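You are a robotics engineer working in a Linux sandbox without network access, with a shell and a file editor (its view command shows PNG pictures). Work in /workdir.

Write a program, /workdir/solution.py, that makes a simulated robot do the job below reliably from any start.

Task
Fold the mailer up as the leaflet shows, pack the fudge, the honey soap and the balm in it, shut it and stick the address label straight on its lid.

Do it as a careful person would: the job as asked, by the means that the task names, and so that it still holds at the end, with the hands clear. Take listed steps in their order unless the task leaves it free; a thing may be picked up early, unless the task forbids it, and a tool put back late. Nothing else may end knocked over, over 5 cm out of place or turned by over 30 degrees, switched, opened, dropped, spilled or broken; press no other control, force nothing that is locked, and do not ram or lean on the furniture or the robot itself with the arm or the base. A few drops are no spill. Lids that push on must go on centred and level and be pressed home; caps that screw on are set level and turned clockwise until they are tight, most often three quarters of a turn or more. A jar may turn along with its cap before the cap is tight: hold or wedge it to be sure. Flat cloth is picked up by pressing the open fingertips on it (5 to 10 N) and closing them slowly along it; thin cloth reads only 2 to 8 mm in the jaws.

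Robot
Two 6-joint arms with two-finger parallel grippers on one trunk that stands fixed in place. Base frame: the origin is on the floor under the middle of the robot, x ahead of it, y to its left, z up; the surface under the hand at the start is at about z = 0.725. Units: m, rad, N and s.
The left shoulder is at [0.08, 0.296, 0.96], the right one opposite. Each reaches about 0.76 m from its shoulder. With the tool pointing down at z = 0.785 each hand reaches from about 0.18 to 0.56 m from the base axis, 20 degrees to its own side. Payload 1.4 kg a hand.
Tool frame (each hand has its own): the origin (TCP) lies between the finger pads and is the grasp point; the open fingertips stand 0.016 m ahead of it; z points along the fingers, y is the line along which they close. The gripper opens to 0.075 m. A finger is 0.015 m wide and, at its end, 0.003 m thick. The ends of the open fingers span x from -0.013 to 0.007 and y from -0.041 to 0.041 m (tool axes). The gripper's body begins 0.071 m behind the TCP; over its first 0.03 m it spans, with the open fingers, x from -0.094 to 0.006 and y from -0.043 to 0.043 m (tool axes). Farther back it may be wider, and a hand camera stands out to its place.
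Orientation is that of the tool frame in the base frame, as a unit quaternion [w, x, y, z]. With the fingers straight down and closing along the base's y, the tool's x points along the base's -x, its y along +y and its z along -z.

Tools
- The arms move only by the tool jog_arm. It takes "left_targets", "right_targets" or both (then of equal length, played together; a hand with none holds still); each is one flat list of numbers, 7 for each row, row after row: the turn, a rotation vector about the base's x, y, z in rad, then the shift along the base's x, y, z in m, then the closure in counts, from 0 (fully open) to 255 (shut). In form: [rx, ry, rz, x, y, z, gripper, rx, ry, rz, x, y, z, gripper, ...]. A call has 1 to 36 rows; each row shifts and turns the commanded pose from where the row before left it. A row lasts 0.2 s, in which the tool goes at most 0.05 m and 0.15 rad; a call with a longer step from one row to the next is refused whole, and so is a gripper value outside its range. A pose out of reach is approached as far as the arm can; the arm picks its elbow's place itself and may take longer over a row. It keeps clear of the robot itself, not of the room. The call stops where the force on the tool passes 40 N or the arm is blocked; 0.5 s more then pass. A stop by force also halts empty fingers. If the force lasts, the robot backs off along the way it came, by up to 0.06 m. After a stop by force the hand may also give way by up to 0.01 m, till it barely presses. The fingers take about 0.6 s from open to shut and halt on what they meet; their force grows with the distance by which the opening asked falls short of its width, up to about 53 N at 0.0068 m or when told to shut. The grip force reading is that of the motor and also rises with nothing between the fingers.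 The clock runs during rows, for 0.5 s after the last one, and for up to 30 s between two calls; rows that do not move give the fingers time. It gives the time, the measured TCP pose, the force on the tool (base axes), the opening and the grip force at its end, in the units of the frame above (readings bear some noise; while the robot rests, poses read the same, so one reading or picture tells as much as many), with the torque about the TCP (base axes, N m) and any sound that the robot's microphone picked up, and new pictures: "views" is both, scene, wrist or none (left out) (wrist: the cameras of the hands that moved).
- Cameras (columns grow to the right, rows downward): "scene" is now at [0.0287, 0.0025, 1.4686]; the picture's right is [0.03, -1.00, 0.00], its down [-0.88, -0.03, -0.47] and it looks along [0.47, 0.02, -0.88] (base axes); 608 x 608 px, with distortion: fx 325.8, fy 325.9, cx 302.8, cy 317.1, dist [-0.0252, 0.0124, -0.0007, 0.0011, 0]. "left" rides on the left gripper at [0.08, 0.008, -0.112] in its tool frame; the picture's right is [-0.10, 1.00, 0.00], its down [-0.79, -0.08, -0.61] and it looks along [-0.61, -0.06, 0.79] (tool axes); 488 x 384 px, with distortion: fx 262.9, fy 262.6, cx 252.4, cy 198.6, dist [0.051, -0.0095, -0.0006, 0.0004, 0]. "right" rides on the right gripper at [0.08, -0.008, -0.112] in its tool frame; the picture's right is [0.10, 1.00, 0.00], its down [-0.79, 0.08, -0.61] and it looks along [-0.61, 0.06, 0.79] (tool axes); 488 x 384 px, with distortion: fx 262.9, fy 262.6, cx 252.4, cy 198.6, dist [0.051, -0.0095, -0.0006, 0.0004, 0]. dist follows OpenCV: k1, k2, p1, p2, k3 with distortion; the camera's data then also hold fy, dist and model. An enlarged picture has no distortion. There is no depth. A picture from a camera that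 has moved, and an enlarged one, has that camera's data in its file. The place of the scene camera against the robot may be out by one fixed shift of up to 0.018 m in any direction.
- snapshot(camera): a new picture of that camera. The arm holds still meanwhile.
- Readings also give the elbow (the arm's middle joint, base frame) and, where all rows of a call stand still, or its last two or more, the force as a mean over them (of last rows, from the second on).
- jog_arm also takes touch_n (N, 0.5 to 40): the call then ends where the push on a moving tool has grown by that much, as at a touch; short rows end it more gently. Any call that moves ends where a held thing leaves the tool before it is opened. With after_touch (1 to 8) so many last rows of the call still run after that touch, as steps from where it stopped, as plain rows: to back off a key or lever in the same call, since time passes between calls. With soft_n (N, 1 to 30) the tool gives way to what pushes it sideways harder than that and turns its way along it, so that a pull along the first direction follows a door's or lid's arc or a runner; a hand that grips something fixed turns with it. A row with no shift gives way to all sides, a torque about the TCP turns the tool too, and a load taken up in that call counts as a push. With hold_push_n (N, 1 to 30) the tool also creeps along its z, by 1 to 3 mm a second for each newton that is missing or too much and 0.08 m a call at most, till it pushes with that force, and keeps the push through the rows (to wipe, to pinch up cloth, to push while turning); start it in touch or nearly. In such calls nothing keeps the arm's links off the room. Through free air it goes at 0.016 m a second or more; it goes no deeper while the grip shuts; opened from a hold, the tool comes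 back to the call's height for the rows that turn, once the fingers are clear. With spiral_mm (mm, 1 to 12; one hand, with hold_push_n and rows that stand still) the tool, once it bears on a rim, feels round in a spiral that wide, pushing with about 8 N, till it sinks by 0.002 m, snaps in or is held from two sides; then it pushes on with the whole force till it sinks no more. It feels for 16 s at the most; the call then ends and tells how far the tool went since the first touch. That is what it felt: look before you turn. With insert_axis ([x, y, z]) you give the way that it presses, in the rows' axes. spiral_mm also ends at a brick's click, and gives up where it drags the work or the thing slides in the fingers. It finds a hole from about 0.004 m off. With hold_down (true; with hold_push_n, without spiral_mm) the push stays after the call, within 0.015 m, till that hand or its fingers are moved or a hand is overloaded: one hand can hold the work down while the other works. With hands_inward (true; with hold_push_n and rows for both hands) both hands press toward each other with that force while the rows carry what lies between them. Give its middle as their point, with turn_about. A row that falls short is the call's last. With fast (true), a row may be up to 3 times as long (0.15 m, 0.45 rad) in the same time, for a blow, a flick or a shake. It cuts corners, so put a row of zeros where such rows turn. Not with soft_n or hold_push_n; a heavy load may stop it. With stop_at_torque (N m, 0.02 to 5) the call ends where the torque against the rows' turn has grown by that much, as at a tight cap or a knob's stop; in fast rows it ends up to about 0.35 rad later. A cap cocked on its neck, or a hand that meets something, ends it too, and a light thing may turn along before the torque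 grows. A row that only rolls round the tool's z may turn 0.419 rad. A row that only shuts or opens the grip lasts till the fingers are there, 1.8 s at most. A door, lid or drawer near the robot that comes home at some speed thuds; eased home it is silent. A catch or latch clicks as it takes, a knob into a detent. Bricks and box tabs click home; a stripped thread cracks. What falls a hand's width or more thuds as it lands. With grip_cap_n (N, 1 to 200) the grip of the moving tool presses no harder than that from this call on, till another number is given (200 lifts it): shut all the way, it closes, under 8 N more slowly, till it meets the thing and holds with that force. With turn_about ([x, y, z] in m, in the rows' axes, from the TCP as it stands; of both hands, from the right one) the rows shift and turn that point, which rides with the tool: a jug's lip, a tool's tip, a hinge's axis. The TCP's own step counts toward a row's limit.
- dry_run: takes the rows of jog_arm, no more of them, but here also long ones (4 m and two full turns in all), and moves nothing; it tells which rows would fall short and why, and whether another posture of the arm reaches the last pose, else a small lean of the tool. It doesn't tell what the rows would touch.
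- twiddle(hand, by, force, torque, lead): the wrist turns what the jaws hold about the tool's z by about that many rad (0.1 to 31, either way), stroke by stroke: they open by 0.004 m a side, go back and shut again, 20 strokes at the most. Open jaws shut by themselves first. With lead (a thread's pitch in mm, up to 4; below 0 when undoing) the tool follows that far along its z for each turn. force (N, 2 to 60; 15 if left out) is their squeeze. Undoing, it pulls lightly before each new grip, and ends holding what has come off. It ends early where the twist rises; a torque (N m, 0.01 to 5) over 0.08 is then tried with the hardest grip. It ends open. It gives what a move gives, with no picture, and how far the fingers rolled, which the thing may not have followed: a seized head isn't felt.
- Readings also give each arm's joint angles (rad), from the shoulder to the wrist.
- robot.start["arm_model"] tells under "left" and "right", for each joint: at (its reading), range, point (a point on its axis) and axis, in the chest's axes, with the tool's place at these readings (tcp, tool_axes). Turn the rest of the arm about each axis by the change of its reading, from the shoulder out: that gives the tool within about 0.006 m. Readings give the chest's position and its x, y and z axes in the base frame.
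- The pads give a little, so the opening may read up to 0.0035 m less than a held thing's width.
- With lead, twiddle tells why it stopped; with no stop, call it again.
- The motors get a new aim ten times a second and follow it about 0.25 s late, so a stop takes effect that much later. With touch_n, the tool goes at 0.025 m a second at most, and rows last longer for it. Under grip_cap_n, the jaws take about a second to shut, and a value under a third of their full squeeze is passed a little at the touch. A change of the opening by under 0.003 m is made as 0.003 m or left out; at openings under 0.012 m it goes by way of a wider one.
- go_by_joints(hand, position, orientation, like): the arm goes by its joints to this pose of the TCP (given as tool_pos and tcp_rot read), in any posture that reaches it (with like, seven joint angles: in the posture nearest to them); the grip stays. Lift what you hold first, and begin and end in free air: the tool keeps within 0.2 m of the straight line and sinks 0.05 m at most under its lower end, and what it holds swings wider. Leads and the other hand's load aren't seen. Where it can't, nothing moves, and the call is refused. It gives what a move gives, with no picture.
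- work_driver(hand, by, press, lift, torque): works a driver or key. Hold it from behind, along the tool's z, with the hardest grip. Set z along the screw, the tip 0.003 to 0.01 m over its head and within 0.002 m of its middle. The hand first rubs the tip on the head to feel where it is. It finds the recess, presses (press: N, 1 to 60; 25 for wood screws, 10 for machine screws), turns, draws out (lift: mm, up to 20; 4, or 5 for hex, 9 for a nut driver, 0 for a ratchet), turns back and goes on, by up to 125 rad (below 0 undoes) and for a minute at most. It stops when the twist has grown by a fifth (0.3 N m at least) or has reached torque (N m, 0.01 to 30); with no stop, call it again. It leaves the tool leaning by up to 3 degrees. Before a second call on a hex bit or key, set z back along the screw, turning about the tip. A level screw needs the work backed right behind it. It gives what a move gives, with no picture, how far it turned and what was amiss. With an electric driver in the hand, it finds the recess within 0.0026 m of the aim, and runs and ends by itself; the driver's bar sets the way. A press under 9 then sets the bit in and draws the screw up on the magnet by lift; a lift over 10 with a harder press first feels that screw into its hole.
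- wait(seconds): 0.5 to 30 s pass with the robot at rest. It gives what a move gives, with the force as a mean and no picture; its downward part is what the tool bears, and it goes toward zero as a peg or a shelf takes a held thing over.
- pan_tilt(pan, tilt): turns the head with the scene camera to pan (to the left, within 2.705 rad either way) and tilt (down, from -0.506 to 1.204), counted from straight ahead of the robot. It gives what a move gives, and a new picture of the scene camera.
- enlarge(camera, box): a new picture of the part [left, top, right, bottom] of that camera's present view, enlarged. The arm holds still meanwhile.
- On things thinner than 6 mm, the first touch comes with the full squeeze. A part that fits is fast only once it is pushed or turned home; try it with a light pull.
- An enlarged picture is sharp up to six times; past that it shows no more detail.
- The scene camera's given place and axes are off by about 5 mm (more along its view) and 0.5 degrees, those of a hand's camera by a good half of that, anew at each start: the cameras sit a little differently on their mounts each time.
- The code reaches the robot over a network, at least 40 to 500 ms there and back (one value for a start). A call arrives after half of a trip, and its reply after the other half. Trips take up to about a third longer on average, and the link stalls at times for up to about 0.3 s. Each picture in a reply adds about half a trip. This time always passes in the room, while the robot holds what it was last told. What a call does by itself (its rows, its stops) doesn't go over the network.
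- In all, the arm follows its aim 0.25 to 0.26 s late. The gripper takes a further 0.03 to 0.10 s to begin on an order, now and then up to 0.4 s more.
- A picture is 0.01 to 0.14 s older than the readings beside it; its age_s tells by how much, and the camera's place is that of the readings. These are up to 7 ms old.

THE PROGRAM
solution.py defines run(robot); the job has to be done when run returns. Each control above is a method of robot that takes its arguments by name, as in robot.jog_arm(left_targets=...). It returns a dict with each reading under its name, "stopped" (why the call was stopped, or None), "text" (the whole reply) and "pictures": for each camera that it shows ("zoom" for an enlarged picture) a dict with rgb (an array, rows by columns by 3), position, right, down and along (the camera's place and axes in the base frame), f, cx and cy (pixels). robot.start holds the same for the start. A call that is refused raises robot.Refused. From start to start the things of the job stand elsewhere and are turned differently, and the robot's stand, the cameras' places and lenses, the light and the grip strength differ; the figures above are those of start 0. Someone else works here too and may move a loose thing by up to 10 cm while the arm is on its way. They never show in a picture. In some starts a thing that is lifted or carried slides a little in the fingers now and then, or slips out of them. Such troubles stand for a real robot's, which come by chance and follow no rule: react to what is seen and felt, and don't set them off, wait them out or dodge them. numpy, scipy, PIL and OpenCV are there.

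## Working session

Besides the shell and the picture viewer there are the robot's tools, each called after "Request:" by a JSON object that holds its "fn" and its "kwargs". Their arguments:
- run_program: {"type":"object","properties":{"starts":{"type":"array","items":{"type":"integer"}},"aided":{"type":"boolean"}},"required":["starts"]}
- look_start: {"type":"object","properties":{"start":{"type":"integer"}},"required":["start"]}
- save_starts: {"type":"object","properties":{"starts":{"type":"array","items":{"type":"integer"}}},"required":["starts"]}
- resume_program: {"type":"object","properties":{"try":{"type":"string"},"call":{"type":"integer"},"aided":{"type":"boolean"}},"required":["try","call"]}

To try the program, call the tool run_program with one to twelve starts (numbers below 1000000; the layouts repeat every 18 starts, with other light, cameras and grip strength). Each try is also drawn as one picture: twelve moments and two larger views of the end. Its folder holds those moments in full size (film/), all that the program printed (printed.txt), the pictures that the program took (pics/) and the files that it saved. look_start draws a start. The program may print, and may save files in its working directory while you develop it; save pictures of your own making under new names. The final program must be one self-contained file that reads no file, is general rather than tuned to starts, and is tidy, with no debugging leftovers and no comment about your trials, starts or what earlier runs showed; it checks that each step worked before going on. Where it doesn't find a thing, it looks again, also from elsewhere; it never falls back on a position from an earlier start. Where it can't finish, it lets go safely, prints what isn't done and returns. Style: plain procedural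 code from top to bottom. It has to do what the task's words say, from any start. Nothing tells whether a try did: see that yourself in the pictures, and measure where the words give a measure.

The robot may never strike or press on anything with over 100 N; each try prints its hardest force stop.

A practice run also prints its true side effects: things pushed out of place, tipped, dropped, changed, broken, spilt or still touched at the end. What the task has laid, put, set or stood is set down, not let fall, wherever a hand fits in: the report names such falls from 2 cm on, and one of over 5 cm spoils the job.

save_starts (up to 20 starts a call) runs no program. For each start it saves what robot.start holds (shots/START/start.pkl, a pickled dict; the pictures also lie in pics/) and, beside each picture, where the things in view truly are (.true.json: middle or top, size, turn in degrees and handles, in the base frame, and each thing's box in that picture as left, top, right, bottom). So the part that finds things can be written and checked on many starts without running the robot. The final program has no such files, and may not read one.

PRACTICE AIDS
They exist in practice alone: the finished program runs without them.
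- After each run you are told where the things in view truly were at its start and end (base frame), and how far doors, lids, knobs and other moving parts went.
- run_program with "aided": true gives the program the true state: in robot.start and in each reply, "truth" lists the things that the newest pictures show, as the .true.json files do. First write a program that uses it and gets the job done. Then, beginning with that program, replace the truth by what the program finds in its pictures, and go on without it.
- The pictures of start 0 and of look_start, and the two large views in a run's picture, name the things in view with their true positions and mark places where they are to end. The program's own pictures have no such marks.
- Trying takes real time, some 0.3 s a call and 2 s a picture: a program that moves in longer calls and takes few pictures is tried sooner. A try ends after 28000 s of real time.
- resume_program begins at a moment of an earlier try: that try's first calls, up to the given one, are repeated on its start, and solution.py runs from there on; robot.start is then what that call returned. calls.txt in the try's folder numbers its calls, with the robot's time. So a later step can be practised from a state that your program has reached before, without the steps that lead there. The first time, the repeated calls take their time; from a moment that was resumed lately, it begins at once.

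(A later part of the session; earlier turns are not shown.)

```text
truly, at the end (base frame, m): mailer middle [0.393, 0.042, 0.726], turned -87.0 degrees; balm middle [0.398, 0.092, 0.737], turned 38.0 degrees; address label middle [0.396, 0.023, 0.79], turned -86.0 degrees; label feeder middle [0.397, -0.353, 0.762], turned -110.0 degrees; mailer left wall top middle [0.389, 0.132, 0.79], turned to 88.7 degrees (shut 90.0, open 0.0); mailer left front ear middle [0.358, 0.131, 0.757], turned to 89.5 degrees (shut 90.0, open 0.0); mailer left outer wall middle [0.389, 0.135, 0.758], turned to 89.6 degrees (shut 90.0, open 0.0); mailer left inner wall middle [0.389, 0.128, 0.759], turned to 90.6 degrees (shut 90.0, open 0.0); mailer left lid wing middle [0.391, 0.122, 0.765], turned to 95.8 degrees (shut 90.0, open 0.0)
truly, parts that move: mailer left inner wall turns from 90 (shut) to 0 (open) degrees: 0 at the start, 0 to 107.5 on the way, 90.6 at the end; mailer left wall top turns from 90 (shut) to 0 (open) degrees: 0 at the start, -0.3 to 99.1 on the way, 88.7 at the end; mailer left outer wall turns from 90 (shut) to 0 (open) degrees: -0 at the start, -0.1 to 90.5 on the way, 89.6 at the end; mailer left front ear turns from 90 (shut) to 0 (open) degrees: -0 at the start, -14.9 to 150.9 on the way, 89.5 at the end; mailer back wall turns from 90 (shut) to 0 (open) degrees: -0 at the start, -0.1 to 152.5 on the way, 91 at the end; mailer right back ear turns from 90 (shut) to 0 (open) degrees: 0 at the start, -27.1 to 149.1 on the way, 89.5 at the end; mailer right outer wall turns from 90 (shut) to 0 (open) degrees: -0 at the start, -0 to 90.4 on the way, 89.6 at the end; mailer right wall top turns from 90 (shut) to 0 (open) degrees: 0 at the start, -0.3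 to 99.4 on the way, 90.9 at the end
Could not make room: stopped in row 4 (left hand): the held thing left the tool; the commanded pose is now the measured one.
The mailer is folded, packed, shut and labelled.

start 204: the program ran to its end; ended at 1332 s after 764 calls; force stops 0; side effects: none; picture: runs/158_start204/film.png
truly, at the start (base frame, m): mailer middle [0.248, 0.053, 0.726], turned -102.0 degrees; fudge middle [0.497, 0.289, 0.734], turned -84.0 degrees; mailer inside top [0.252, 0.052, 0.728], turned -102.0 degrees; honey soap middle [0.257, 0.349, 0.734], turned 101.0 degrees; balm middle [0.32, 0.455, 0.734], turned 98.0 degrees; address label middle [0.489, -0.233, 0.8], turned -116.0 degrees; mailer right outer wall middle [0.221, -0.069, 0.726], turned to -0.0 degrees (shut 90.0, open 0.0); mailer back wall middle [0.334, 0.034, 0.726], turned to -0.0 degrees (shut 90.0, open 0.0); mailer right back ear middle [0.307, -0.078, 0.726], turned to 0.0 degrees (shut 90.0, open 0.0); mailer right wall top middle [0.213, -0.103, 0.726], turned to 0.0 degrees (shut 90.0, open 0.0); mailer left inner wall middle [0.289, 0.243, 0.726], turned to 0.0 degrees (shut 90.0, open 0.0); mailer front wall middle [0.162, 0.072, 0.726], turned to 0.0 degrees (shut 90.0, open 0.0); mailer right inner wall middle [0.206, -0.136, 0.726], turned to 0.0 degrees (shut 90.0, open 0.0); mailer right lid wing middle [0.396, -0.087, 0.726], turned to 0.0 degrees (shut 90.0, open 0.0); mailer lid middle [0.418, 0.015, 0.726], turned to -0.0 degrees (shut 90.0, open 0.0); mailer left wall top middle [0.282, 0.209, 0.726], turned to 0.0 degrees (shut 90.0, open 0.0)
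truly, at the end (base frame, m): mailer middle [0.407, 0.002, 0.726], turned -100.0 degrees; balm middle [0.422, 0.052, 0.737], turned -31.0 degrees; address label middle [0.406, -0.013, 0.789], turned -100.0 degrees; label feeder middle [0.526, -0.25, 0.762], turned -116.0 degrees
truly, parts that move: mailer right outer wall turns from 90 (shut) to 0 (open) degrees: -0 at the start, -0.1 to 90.4 on the way, 89.6 at the end; mailer back wall turns from 90 (shut) to 0 (open) degrees: -0 at the start, -0.1 to 152.3 on the way, 91 at the end; mailer right back ear turns from 90 (shut) to 0 (open) degrees: 0 at the start, -26.6 to 150.5 on the way, 89.5 at the end; mailer right wall top turns from 90 (shut) to 0 (open) degrees: 0 at the start, -0.2 to 99.4 on the way, 90.9 at the end; mailer left inner wall turns from 90 (shut) to 0 (open) degrees: 0 at the start, 0 to 115.1 on the way, 90.9 at the end; mailer front wall turns from 90 (shut) to 0 (open) degrees: 0 at the start, 0 to 138.9 on the way, 89.4 at the end; mailer right inner wall turns from 90 (shut) to 0 (open) degrees: 0 at the start, 0 to 114.3 on the way, 88.4 at the end; mailer right lid wing turns from 90 (shut) to 0 (open) degrees: 0 at the start, -4.2 to 159.7 on the way, 94.9 at the end
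The mailer is folded, packed, shut and labelled.

start 205: the program ran to its end; ended at 1192 s after 678 calls; force stops 0; side effects: none; picture: runs/158_start205/film.png
truly, at the start (base frame, m): mailer middle [0.317, -0.015, 0.726], turned -88.0 degrees; fudge middle [0.572, 0.225, 0.734], turned -130.0 degrees; mailer inside top [0.321, -0.015, 0.728], turned -88.0 degrees; honey soap middle [0.409, 0.222, 0.734], turned 0.0 degrees; balm middle [0.288, 0.313, 0.734], turned -154.0 degrees; address label middle [0.557, -0.433, 0.8], turned -54.0 degrees; mailer right outer wall middle [0.321, -0.14, 0.726], turned to -0.0 degrees (shut 90.0, open 0.0); mailer right back ear middle [0.407, -0.127, 0.726], turned to 0.0 degrees (shut 90.0, open 0.0); mailer back wall middle [0.405, -0.012, 0.726], turned to -0.0 degrees (shut 90.0, open 0.0); mailer left inner wall middle [0.311, 0.179, 0.726], turned to 0.0 degrees (shut 90.0, open 0.0); mailer right wall top middle [0.322, -0.174, 0.726], turned to 0.0 degrees (shut 90.0, open 0.0); mailer right front ear middle [0.234, -0.132, 0.726], turned to -0.0 degrees (shut 90.0, open 0.0); mailer front wall middle [0.23, -0.017, 0.726], turned to 0.0 degrees (shut 90.0, open 0.0); mailer left wall top middle [0.312, 0.145, 0.726], turned to 0.0 degrees (shut 90.0, open 0.0); mailer right inner wall middle [0.323, -0.209, 0.726], turned to 0.0 degrees (shut 90.0, open 0.0); mailer left back ear middle [0.4, 0.103, 0.726], turned to 0.0 degrees (shut 90.0, open 0.0)
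truly, at the end (base frame, m): mailer middle [0.417, -0.011, 0.726], turned -80.0 degrees; balm middle [0.416, 0.038, 0.737], turned 68.0 degrees; address label middle [0.418, -0.029, 0.79], turned -80.0 degrees; label feeder middle [0.59, -0.409, 0.762], turned -54.0 degrees; mailer right wall top middle [0.433, -0.1, 0.79], turned to 89.4 degrees (shut 90.0, open 0.0)
truly, parts that move: mailer right outer wall turns from 90 (shut) to 0 (open) degrees: -0 at the start, -0 to 90.4 on the way, 89.6 at the end; mailer right back ear turns from 90 (shut) to 0 (open) degrees: 0 at the start, -27 to 150.4 on the way, 89.5 at the end; mailer back wall turns from 90 (shut) to 0 (open) degrees: -0 at the start, -0.1 to 152.5 on the way, 91.1 at the end; mailer left inner wall turns from 90 (shut) to 0 (open) degrees: 0 at the start, 0 to 114 on the way, 90.7 at the end; mailer right wall top turns from 90 (shut) to 0 (open) degrees: 0 at the start, 0 to 99.2 on the way, 89.4 at the end; mailer right front ear turns from 90 (shut) to 0 (open) degrees: -0 at the start, -6.9 to 150.6 on the way, 89.5 at the end; mailer front wall turns from 90 (shut) to 0 (open) degrees: 0 at the start, 0 to 138.3 on the way, 89.3 at the end; mailer left wall top turns from 90 (shut) to 0 (open) degrees: 0 at the start, 0 to 98.2 on the way, 88.7 at the end
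The mailer is folded, packed, shut and labelled.

start 206: the program ran to its end; ended at 1742 s after 1147 calls; force stops 0; side effects: none; picture: runs/158_start206/film.png
truly, at the start (base frame, m): mailer middle [0.393, 0.075, 0.726], turned -116.0 degrees; fudge middle [0.512, 0.471, 0.734], turned -160.0 degrees; mailer inside top [0.396, 0.074, 0.728], turned -116.0 degrees; honey soap middle [0.35, 0.381, 0.734], turned -101.0 degrees; balm middle [0.55, 0.348, 0.734], turned 62.0 degrees; address label middle [0.494, -0.265, 0.8], turned -121.0 degrees; mailer right wall top middle [0.323, -0.069, 0.726], turned to 0.0 degrees (shut 90.0, open 0.0); mailer right front ear middle [0.265, 0.009, 0.726], turned to -0.0 degrees (shut 90.0, open 0.0); mailer right outer wall middle [0.338, -0.037, 0.726], turned to -0.0 degrees (shut 90.0, open 0.0); mailer right inner wall middle [0.308, -0.1, 0.726], turned to 0.0 degrees (shut 90.0, open 0.0); mailer right back ear middle [0.421, -0.066, 0.726], turned to 0.0 degrees (shut 90.0, open 0.0); mailer front wall middle [0.314, 0.113, 0.726], turned to 0.0 degrees (shut 90.0, open 0.0); mailer back wall middle [0.472, 0.037, 0.726], turned to -0.0 degrees (shut 90.0, open 0.0); mailer right lid wing middle [0.505, -0.095, 0.726], turned to 0.0 degrees (shut 90.0, open 0.0); mailer left front ear middle [0.365, 0.216, 0.726], turned to -0.0 degrees (shut 90.0, open 0.0); mailer lid middle [0.55, 0.0, 0.726], turned to -0.0 degrees (shut 90.0, open 0.0)
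truly, at the end (base frame, m): mailer middle [0.365, 0.007, 0.727], turned -93.0 degrees; fudge middle [0.512, 0.471, 0.734], turned -160.0 degrees; mailer inside top [0.369, 0.006, 0.728], turned -93.0 degrees; honey soap middle [0.35, 0.381, 0.734], turned -101.0 degrees; balm middle [0.498, 0.572, 0.734], turned 63.0 degrees; address label middle [0.494, -0.265, 0.8], turned -121.0 degrees; label feeder middle [0.529, -0.286, 0.762], turned -121.0 degrees; mailer right inner wall middle [0.355, -0.187, 0.727], turned to 0.2 degrees (shut 90.0, open 0.0); mailer left inner wall middle [0.375, 0.2, 0.727], turned to -0.2 degrees (shut 90.0, open 0.0); mailer left wall top middle [0.373, 0.166, 0.727], turned to -0.2 degrees (shut 90.0, open 0.0); mailer right wall top middle [0.357, -0.153, 0.727], turned to 0.3 degrees (shut 90.0, open 0.0); mailer right lid wing middle [0.487, -0.105, 0.817], turned to 0.4 degrees (shut 90.0, open 0.0); mailer left outer wall middle [0.372, 0.131, 0.727], turned to 0.2 degrees (shut 90.0, open 0.0); mailer left front ear middle [0.334, 0.102, 0.76], turned to 82.5 degrees (shut 90.0, open 0.0); mailer right outer wall middle [0.358, -0.118, 0.727], turned to 0.4 degrees (shut 90.0, open 0.0)
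truly, parts that move: mailer right wall top turns from 90 (shut) to 0 (open) degrees: 0 at the start, -0.2 to 0.4 on the way, 0.3 at the end; mailer right front ear turns from 90 (shut) to 0 (open) degrees: -0 at the start, -10.7 to 149.5 on the way, 85.3 at the end; mailer right outer wall turns from 90 (shut) to 0 (open) degrees: -0 at the start, -0.1 to 6 on the way, 0.4 at the end; mailer right inner wall turns from 90 (shut) to 0 (open) degrees: 0 at the start, 0 to 0.3 on the way, 0.2 at the end; mailer right back ear turns from 90 (shut) to 0 (open) degrees: 0 at the start, -27.4 to 150 on the way, 85.5 at the end; mailer front wall turns from 90 (shut) to 0 (open) degrees: 0 at the start, 0 to 140.1 on the way, 82.3 at the end; mailer back wall turns from 90 (shut) to 0 (open) degrees: -0 at the start, -0.1 to 152.5 on the way, 64.6 at the end; mailer right lid wing turns from 90 (shut) to 0 (open) degrees: 0 at the start, -2.1 to 1.3 on the way, 0.4 at the end
Could not fold the left ears and side wall: the left tabs did not click home.
Could not fold the left ears and side wall: the left tabs did not click home.
Could not fold the left ears and side wall: the left tabs did not click home.
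Could not fold the left ears and side wall: the left tabs did not click home.
Could not fold the left ears and side wall: the left tabs did not click home.
Could not fold the left ears and side wall: the left tabs did not click home.
Gave up (fold the left ears and side wall). Not done: fold the left ears and side wall, fold the right side wall, place the mailer for packing, pack the fudge, pack the honey soap, pack the balm, fold the tuck flap, fold the right wing, fold the left wing, shut the lid, stick the label on.

start 207: the program ran to its end; ended at 1307 s after 704 calls; force stops 0; side effects: none; picture: runs/158_start207/film.png
truly, at the start (base frame, m): mailer middle [0.238, 0.126, 0.726], turned -107.0 degrees; fudge middle [0.485, 0.291, 0.734], turned -143.0 degrees; mailer inside top [0.242, 0.125, 0.728], turned -107.0 degrees; honey soap middle [0.392, 0.468, 0.734], turned -57.0 degrees; balm middle [0.295, 0.441, 0.734], turned 144.0 degrees; address label middle [0.39, -0.19, 0.8], turned -124.0 degrees; mailer right back ear middle [0.288, -0.009, 0.726], turned to 0.0 degrees (shut 90.0, open 0.0); mailer right outer wall middle [0.202, 0.007, 0.726], turned to -0.0 degrees (shut 90.0, open 0.0); mailer back wall middle [0.322, 0.101, 0.726], turned to -0.0 degrees (shut 90.0, open 0.0); mailer right wall top middle [0.192, -0.027, 0.726], turned to 0.0 degrees (shut 90.0, open 0.0); mailer right lid wing middle [0.375, -0.025, 0.726], turned to 0.0 degrees (shut 90.0, open 0.0); mailer left inner wall middle [0.294, 0.312, 0.726], turned to 0.0 degrees (shut 90.0, open 0.0); mailer right inner wall middle [0.182, -0.06, 0.726], turned to 0.0 degrees (shut 90.0, open 0.0); mailer lid middle [0.405, 0.076, 0.726], turned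 to -0.0 degrees (shut 90.0, open 0.0); mailer left wall top middle [0.284, 0.279, 0.726], turned to 0.0 degrees (shut 90.0, open 0.0); mailer front wall middle [0.154, 0.152, 0.726], turned to 0.0 degrees (shut 90.0, open 0.0)
truly, at the end (base frame, m): mailer middle [0.316, 0.131, 0.726], turned -87.0 degrees; fudge middle [0.321, 0.082, 0.737], turned -178.0 degrees; mailer inside top [0.32, 0.131, 0.728], turned -87.0 degrees; honey soap middle [0.327, 0.132, 0.737], turned 5.0 degrees; balm middle [0.328, 0.18, 0.737], turned -4.0 degrees; address label middle [0.39, -0.19, 0.8], turned -124.0 degrees; mailer left lid wing middle [0.334, 0.211, 0.838], turned to 95.7 degrees (shut 90.0, open 0.0); mailer left wall top middle [0.312, 0.221, 0.79], turned to 87.6 degrees (shut 90.0, open 0.0); mailer left outer wall middle [0.312, 0.224, 0.758], turned to 89.6 degrees (shut 90.0, open 0.0); mailer left front ear middle [0.28, 0.219, 0.757], turned to 89.5 degrees (shut 90.0, open 0.0); mailer left inner wall middle [0.312, 0.217, 0.759], turned to 91.8 degrees (shut 90.0, open 0.0); mailer tuck flap middle [0.32, 0.131, 0.896], turned to 77.9 degrees (shut 90.0, open 0.0); label feeder middle [0.423, -0.212, 0.762], turned -124.0 degrees; mailer lid middle [0.361, 0.133, 0.843], turned to 13.8 degrees (shut 90.0, open 0.0); mailer front wall middle [0.26, 0.128, 0.758], turned to 89.8 degrees (shut 90.0, open 0.0); mailer back wall middle [0.373, 0.133, 0.758], turned to 89.4 degrees (shut 90.0, open 0.0)
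truly, parts that move: mailer right back ear turns from 90 (shut) to 0 (open) degrees: 0 at the start, -26.2 to 148.6 on the way, 89.5 at the end; mailer right outer wall turns from 90 (shut) to 0 (open) degrees: -0 at the start, -0 to 90.5 on the way, 89.6 at the end; mailer back wall turns from 90 (shut) to 0 (open) degrees: -0 at the start, -0.1 to 152.1 on the way, 89.4 at the end; mailer right wall top turns from 90 (shut) to 0 (open) degrees: 0 at the start, -0.2 to 99.2 on the way, 91.1 at the end; mailer right lid wing turns from 90 (shut) to 0 (open) degrees: 0 at the start, -3.9 to 161.6 on the way, 94.8 at the end; mailer left inner wall turns from 90 (shut) to 0 (open) degrees: 0 at the start, 0 to 112.1 on the way, 91.8 at the end; mailer right inner wall turns from 90 (shut) to 0 (open) degrees: 0 at the start, 0 to 114.8 on the way, 88.3 at the end; mailer lid turns from 90 (shut) to 0 (open) degrees: -0 at the start, -49.7 to 44.7 on the way, 13.8 at the end
Could not shut the lid: the lid has jammed.
Could not shut the lid: the mailer cannot be made out.
Could not shut the lid: the mailer cannot be made out.
Could not shut the lid: the mailer cannot be made out.
Could not shut the lid: the mailer cannot be made out.
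Could not shut the lid: the mailer cannot be made out.
Gave up (shut the lid). Not done: shut the lid, stick the label on.

start 208: the program ran to its end; ended at 1174 s after 683 calls; force stops 0; side effects: none; picture: runs/158_start208/film.png
truly, at the start (base frame, m): mailer middle [0.356, 0.037, 0.726], turned -87.0 degrees; fudge middle [0.516, 0.345, 0.734], turned 92.0 degrees; mailer inside top [0.36, 0.037, 0.728], turned -87.0 degrees; honey soap middle [0.426, 0.271, 0.734], turned 115.0 degrees; balm middle [0.246, 0.252, 0.734], turned 143.0 degrees; address label middle [0.521, -0.294, 0.8], turned -111.0 degrees; mailer left inner wall middle [0.346, 0.231, 0.726], turned to 0.0 degrees (shut 90.0, open 0.0); mailer left wall top middle [0.348, 0.197, 0.726], turned to 0.0 degrees (shut 90.0, open 0.0); mailer left outer wall middle [0.35, 0.162, 0.726], turned to -0.0 degrees (shut 90.0, open 0.0); mailer left back ear middle [0.437, 0.157, 0.726], turned to 0.0 degrees (shut 90.0, open 0.0); mailer right front ear middle [0.276, -0.082, 0.726], turned to -0.0 degrees (shut 90.0, open 0.0); mailer left front ear middle [0.264, 0.148, 0.726], turned to -0.0 degrees (shut 90.0, open 0.0); mailer front wall middle [0.269, 0.033, 0.726], turned to 0.0 degrees (shut 90.0, open 0.0); mailer left lid wing middle [0.525, 0.152, 0.726], turned to 0.0 degrees (shut 90.0, open 0.0); mailer right outer wall middle [0.363, -0.088, 0.726], turned to -0.0 degrees (shut 90.0, open 0.0); mailer right wall top middle [0.365, -0.122, 0.726], turned to 0.0 degrees (shut 90.0, open 0.0)
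truly, at the end (base frame, m): mailer middle [0.394, 0.037, 0.726], turned -94.0 degrees; balm middle [0.403, 0.085, 0.737], turned 109.0 degrees; address label middle [0.396, 0.02, 0.789], turned -93.0 degrees; label feeder middle [0.559, -0.309, 0.762], turned -111.0 degrees; mailer left wall top middle [0.4, 0.127, 0.79], turned to 87.7 degrees (shut 90.0, open 0.0); mailer left front ear middle [0.368, 0.129, 0.757], turned to 89.5 degrees (shut 90.0, open 0.0); mailer left outer wall middle [0.4, 0.13, 0.758], turned to 89.6 degrees (shut 90.0, open 0.0); mailer left inner wall middle [0.4, 0.123, 0.759], turned to 91.6 degrees (shut 90.0, open 0.0); mailer left lid wing middle [0.4, 0.117, 0.764], turned to 95.5 degrees (shut 90.0, open 0.0)
truly, parts that move: mailer left inner wall turns from 90 (shut) to 0 (open) degrees: 0 at the start, 0 to 113.9 on the way, 91.6 at the end; mailer left wall top turns from 90 (shut) to 0 (open) degrees: 0 at the start, -0.1 to 98.1 on the way, 87.7 at the end; mailer left outer wall turns from 90 (shut) to 0 (open) degrees: -0 at the start, -0.1 to 90.5 on the way, 89.6 at the end; mailer left back ear turns from 90 (shut) to 0 (open) degrees: 0 at the start, -42.2 to 152 on the way, 89.5 at the end; mailer right front ear turns from 90 (shut) to 0 (open) degrees: -0 at the start, -12.2 to 152.1 on the way, 89.5 at the end; mailer left front ear turns from 90 (shut) to 0 (open) degrees: -0 at the start, -12.2 to 148.1 on the way, 89.5 at the end; mailer front wall turns from 90 (shut) to 0 (open) degrees: 0 at the start, 0 to 140.8 on the way, 89.3 at the end; mailer left lid wing turns from 90 (shut) to 0 (open) degrees: 0 at the start, 0 to 161.3 on the way, 95.5 at the end
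The mailer is folded, packed, shut and labelled.

start 209: the program ran to its end; ended at 1034 s after 628 calls; force stops 0; side effects: none; picture: runs/158_start209/film.png
truly, at the start (base frame, m): mailer middle [0.336, -0.063, 0.726], turned -81.0 degrees; fudge middle [0.367, 0.269, 0.734], turned 179.0 degrees; mailer inside top [0.34, -0.063, 0.728], turned -81.0 degrees; honey soap middle [0.537, 0.207, 0.734], turned -98.0 degrees; balm middle [0.405, 0.376, 0.734], turned -27.0 degrees; address label middle [0.537, -0.329, 0.8], turned -75.0 degrees; mailer right outer wall middle [0.356, -0.187, 0.726], turned to -0.0 degrees (shut 90.0, open 0.0); mailer right wall top middle [0.361, -0.221, 0.726], turned to 0.0 degrees (shut 90.0, open 0.0); mailer right back ear middle [0.44, -0.163, 0.726], turned to 0.0 degrees (shut 90.0, open 0.0); mailer right inner wall middle [0.366, -0.255, 0.726], turned to 0.0 degrees (shut 90.0, open 0.0); mailer right front ear middle [0.269, -0.19, 0.726], turned to -0.0 degrees (shut 90.0, open 0.0); mailer back wall middle [0.423, -0.05, 0.726], turned to -0.0 degrees (shut 90.0, open 0.0); mailer left inner wall middle [0.306, 0.128, 0.726], turned to 0.0 degrees (shut 90.0, open 0.0); mailer front wall middle [0.25, -0.077, 0.726], turned to 0.0 degrees (shut 90.0, open 0.0); mailer left wall top middle [0.311, 0.095, 0.726], turned to 0.0 degrees (shut 90.0, open 0.0); mailer right lid wing middle [0.525, -0.14, 0.726], turned to 0.0 degrees (shut 90.0, open 0.0)
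truly, at the end (base frame, m): mailer middle [0.419, -0.011, 0.726], turned -90.0 degrees; balm middle [0.426, 0.037, 0.737], turned -117.0 degrees; address label middle [0.417, -0.03, 0.789], turned -90.0 degrees; label feeder middle [0.577, -0.319, 0.762], turned -75.0 degrees; mailer right wall top middle [0.418, -0.101, 0.789], turned to 91.2 degrees (shut 90.0, open 0.0)
truly, parts that move: mailer right outer wall turns from 90 (shut) to 0 (open) degrees: -0 at the start, -0 to 90.4 on the way, 89.6 at the end; mailer right wall top turns from 90 (shut) to 0 (open) degrees: 0 at the start, 0 to 99.2 on the way, 91.2 at the end; mailer right back ear turns from 90 (shut) to 0 (open) degrees: 0 at the start, -26.4 to 148.4 on the way, 89.5 at the end; mailer right inner wall turns from 90 (shut) to 0 (open) degrees: 0 at the start, 0 to 110.3 on the way, 88.2 at the end; mailer right front ear turns from 90 (shut) to 0 (open) degrees: -0 at the start, -13.8 to 149.9 on the way, 89.5 at the end; mailer back wall turns from 90 (shut) to 0 (open) degrees: -0 at the start, -0.1 to 152.3 on the way, 91.1 at the end; mailer left inner wall turns from 90 (shut) to 0 (open) degrees: 0 at the start, 0 to 112.7 on the way, 89.3 at the end; mailer front wall turns from 90 (shut) to 0 (open) degrees: 0 at the start, 0 to 141.6 on the way, 89.3 at the end
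The mailer is folded, packed, shut and labelled.

start 210: the program ran to its end; ended at 1240 s after 667 calls; force stops 0; side effects: none; picture: runs/158_start210/film.png
truly, at the start (base frame, m): mailer middle [0.326, -0.001, 0.726], turned -81.0 degrees; fudge middle [0.499, 0.432, 0.734], turned 77.0 degrees; mailer inside top [0.33, 0.0, 0.728], turned -81.0 degrees; honey soap middle [0.437, 0.315, 0.734], turned 29.0 degrees; balm middle [0.325, 0.306, 0.734], turned -103.0 degrees; address label middle [0.389, -0.358, 0.8], turned -53.0 degrees; mailer left inner wall middle [0.297, 0.191, 0.726], turned to 0.0 degrees (shut 90.0, open 0.0); mailer front wall middle [0.24, -0.014, 0.726], turned to -0.0 degrees (shut 90.0, open 0.0); mailer right front ear middle [0.258, -0.128, 0.726], turned to -0.0 degrees (shut 90.0, open 0.0); mailer right outer wall middle [0.345, -0.124, 0.726], turned to -0.0 degrees (shut 90.0, open 0.0); mailer left wall top middle [0.302, 0.157, 0.726], turned to 0.0 degrees (shut 90.0, open 0.0); mailer left back ear middle [0.394, 0.126, 0.726], turned to 0.0 degrees (shut 90.0, open 0.0); mailer right wall top middle [0.351, -0.159, 0.726], turned to 0.0 degrees (shut 90.0, open 0.0); mailer left outer wall middle [0.307, 0.123, 0.726], turned to -0.0 degrees (shut 90.0, open 0.0); mailer right inner wall middle [0.356, -0.193, 0.726], turned to 0.0 degrees (shut 90.0, open 0.0); mailer left lid wing middle [0.483, 0.13, 0.726], turned to 0.0 degrees (shut 90.0, open 0.0)
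truly, at the end (base frame, m): mailer middle [0.42, -0.036, 0.726], turned -85.0 degrees; balm middle [0.421, 0.014, 0.737], turned 172.0 degrees; address label middle [0.419, -0.059, 0.789], turned -84.0 degrees; label feeder middle [0.421, -0.334, 0.762], turned -53.0 degrees; mailer right wall top middle [0.428, -0.126, 0.79], turned to 90.4 degrees (shut 90.0, open 0.0); mailer right front ear middle [0.396, -0.129, 0.757], turned to 89.5 degrees (shut 90.0, open 0.0); mailer right outer wall middle [0.428, -0.13, 0.758], turned to 89.6 degrees (shut 90.0, open 0.0)
truly, parts that move: mailer left inner wall turns from 90 (shut) to 0 (open) degrees: 0 at the start, 0 to 114.2 on the way, 91.5 at the end; mailer front wall turns from 90 (shut) to 0 (open) degrees: -0 at the start, -0 to 135.3 on the way, 89.4 at the end; mailer right front ear turns from 90 (shut) to 0 (open) degrees: -0 at the start, -1.7 to 148.3 on the way, 89.5 at the end; mailer right outer wall turns from 90 (shut) to 0 (open) degrees: -0 at the start, -0 to 90.5 on the way, 89.6 at the end; mailer left wall top turns from 90 (shut) to 0 (open) degrees: 0 at the start, 0 to 98.5 on the way, 87.8 at the end; mailer left back ear turns from 90 (shut) to 0 (open) degrees: 0 at the start, -43.9 to 148.7 on the way, 89.5 at the end; mailer right wall top turns from 90 (shut) to 0 (open) degrees: 0 at the start, 0 to 99.4 on the way, 90.4 at the end; mailer left outer wall turns from 90 (shut) to 0 (open) degrees: -0 at the start, -0 to 90.5 on the way, 89.6 at the end
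The mailer is folded, packed, shut and labelled.

start 211: the program ran to its end; ended at 1240 s after 702 calls; force stops 0; side effects: none; picture: runs/158_start211/film.png
truly, at the start (base frame, m): mailer middle [0.36, -0.066, 0.726], turned -65.0 degrees; fudge middle [0.377, 0.374, 0.734], turned -60.0 degrees; mailer inside top [0.364, -0.064, 0.728], turned -65.0 degrees; honey soap middle [0.568, 0.225, 0.734], turned 23.0 degrees; balm middle [0.228, 0.334, 0.734], turned 83.0 degrees; address label middle [0.426, -0.395, 0.8], turned -76.0 degrees; mailer front wall middle [0.281, -0.103, 0.726], turned to 0.0 degrees (shut 90.0, open 0.0); mailer left outer wall middle [0.308, 0.048, 0.726], turned to -0.0 degrees (shut 90.0, open 0.0); mailer back wall middle [0.44, -0.029, 0.726], turned to -0.0 degrees (shut 90.0, open 0.0); mailer left front ear middle [0.233, 0.002, 0.726], turned to -0.0 degrees (shut 90.0, open 0.0); mailer right outer wall middle [0.413, -0.179, 0.726], turned to -0.0 degrees (shut 90.0, open 0.0); mailer right front ear middle [0.33, -0.207, 0.726], turned to -0.0 degrees (shut 90.0, open 0.0); mailer left wall top middle [0.293, 0.079, 0.726], turned to 0.0 degrees (shut 90.0, open 0.0); mailer left back ear middle [0.391, 0.075, 0.726], turned to 0.0 degrees (shut 90.0, open 0.0); mailer right back ear middle [0.487, -0.134, 0.726], turned to 0.0 degrees (shut 90.0, open 0.0); mailer right wall top middle [0.427, -0.211, 0.726], turned to 0.0 degrees (shut 90.0, open 0.0)
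truly, at the end (base frame, m): mailer middle [0.385, -0.016, 0.726], turned -84.0 degrees; balm middle [0.386, 0.035, 0.737], turned 88.0 degrees; address label middle [0.385, -0.035, 0.79], turned -84.0 degrees; label feeder middle [0.465, -0.386, 0.762], turned -76.0 degrees; mailer right wall top middle [0.395, -0.105, 0.789], turned to 91.0 degrees (shut 90.0, open 0.0); mailer right front ear middle [0.363, -0.109, 0.757], turned to 89.5 degrees (shut 90.0, open 0.0)
truly, parts that move: mailer front wall turns from 90 (shut) to 0 (open) degrees: 0 at the start, 0 to 138.3 on the way, 89.4 at the end; mailer left outer wall turns from 90 (shut) to 0 (open) degrees: -0 at the start, -0 to 90.4 on the way, 89.6 at the end; mailer back wall turns from 90 (shut) to 0 (open) degrees: -0 at the start, -0.1 to 152.7 on the way, 91 at the end; mailer left front ear turns from 90 (shut) to 0 (open) degrees: -0 at the start, -7 to 150.6 on the way, 89.5 at the end; mailer right outer wall turns from 90 (shut) to 0 (open) degrees: -0 at the start, -0 to 90.4 on the way, 89.6 at the end; mailer right front ear turns from 90 (shut) to 0 (open) degrees: -0 at the start, -7 to 151.5 on the way, 89.5 at the end; mailer left wall top turns from 90 (shut) to 0 (open) degrees: 0 at the start, 0 to 98.8 on the way, 87.4 at the end; mailer left back ear turns from 90 (shut) to 0 (open) degrees: 0 at the start, -43.7 to 147.7 on the way, 89.5 at the end
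The mailer is folded, packed, shut and labelled.
```

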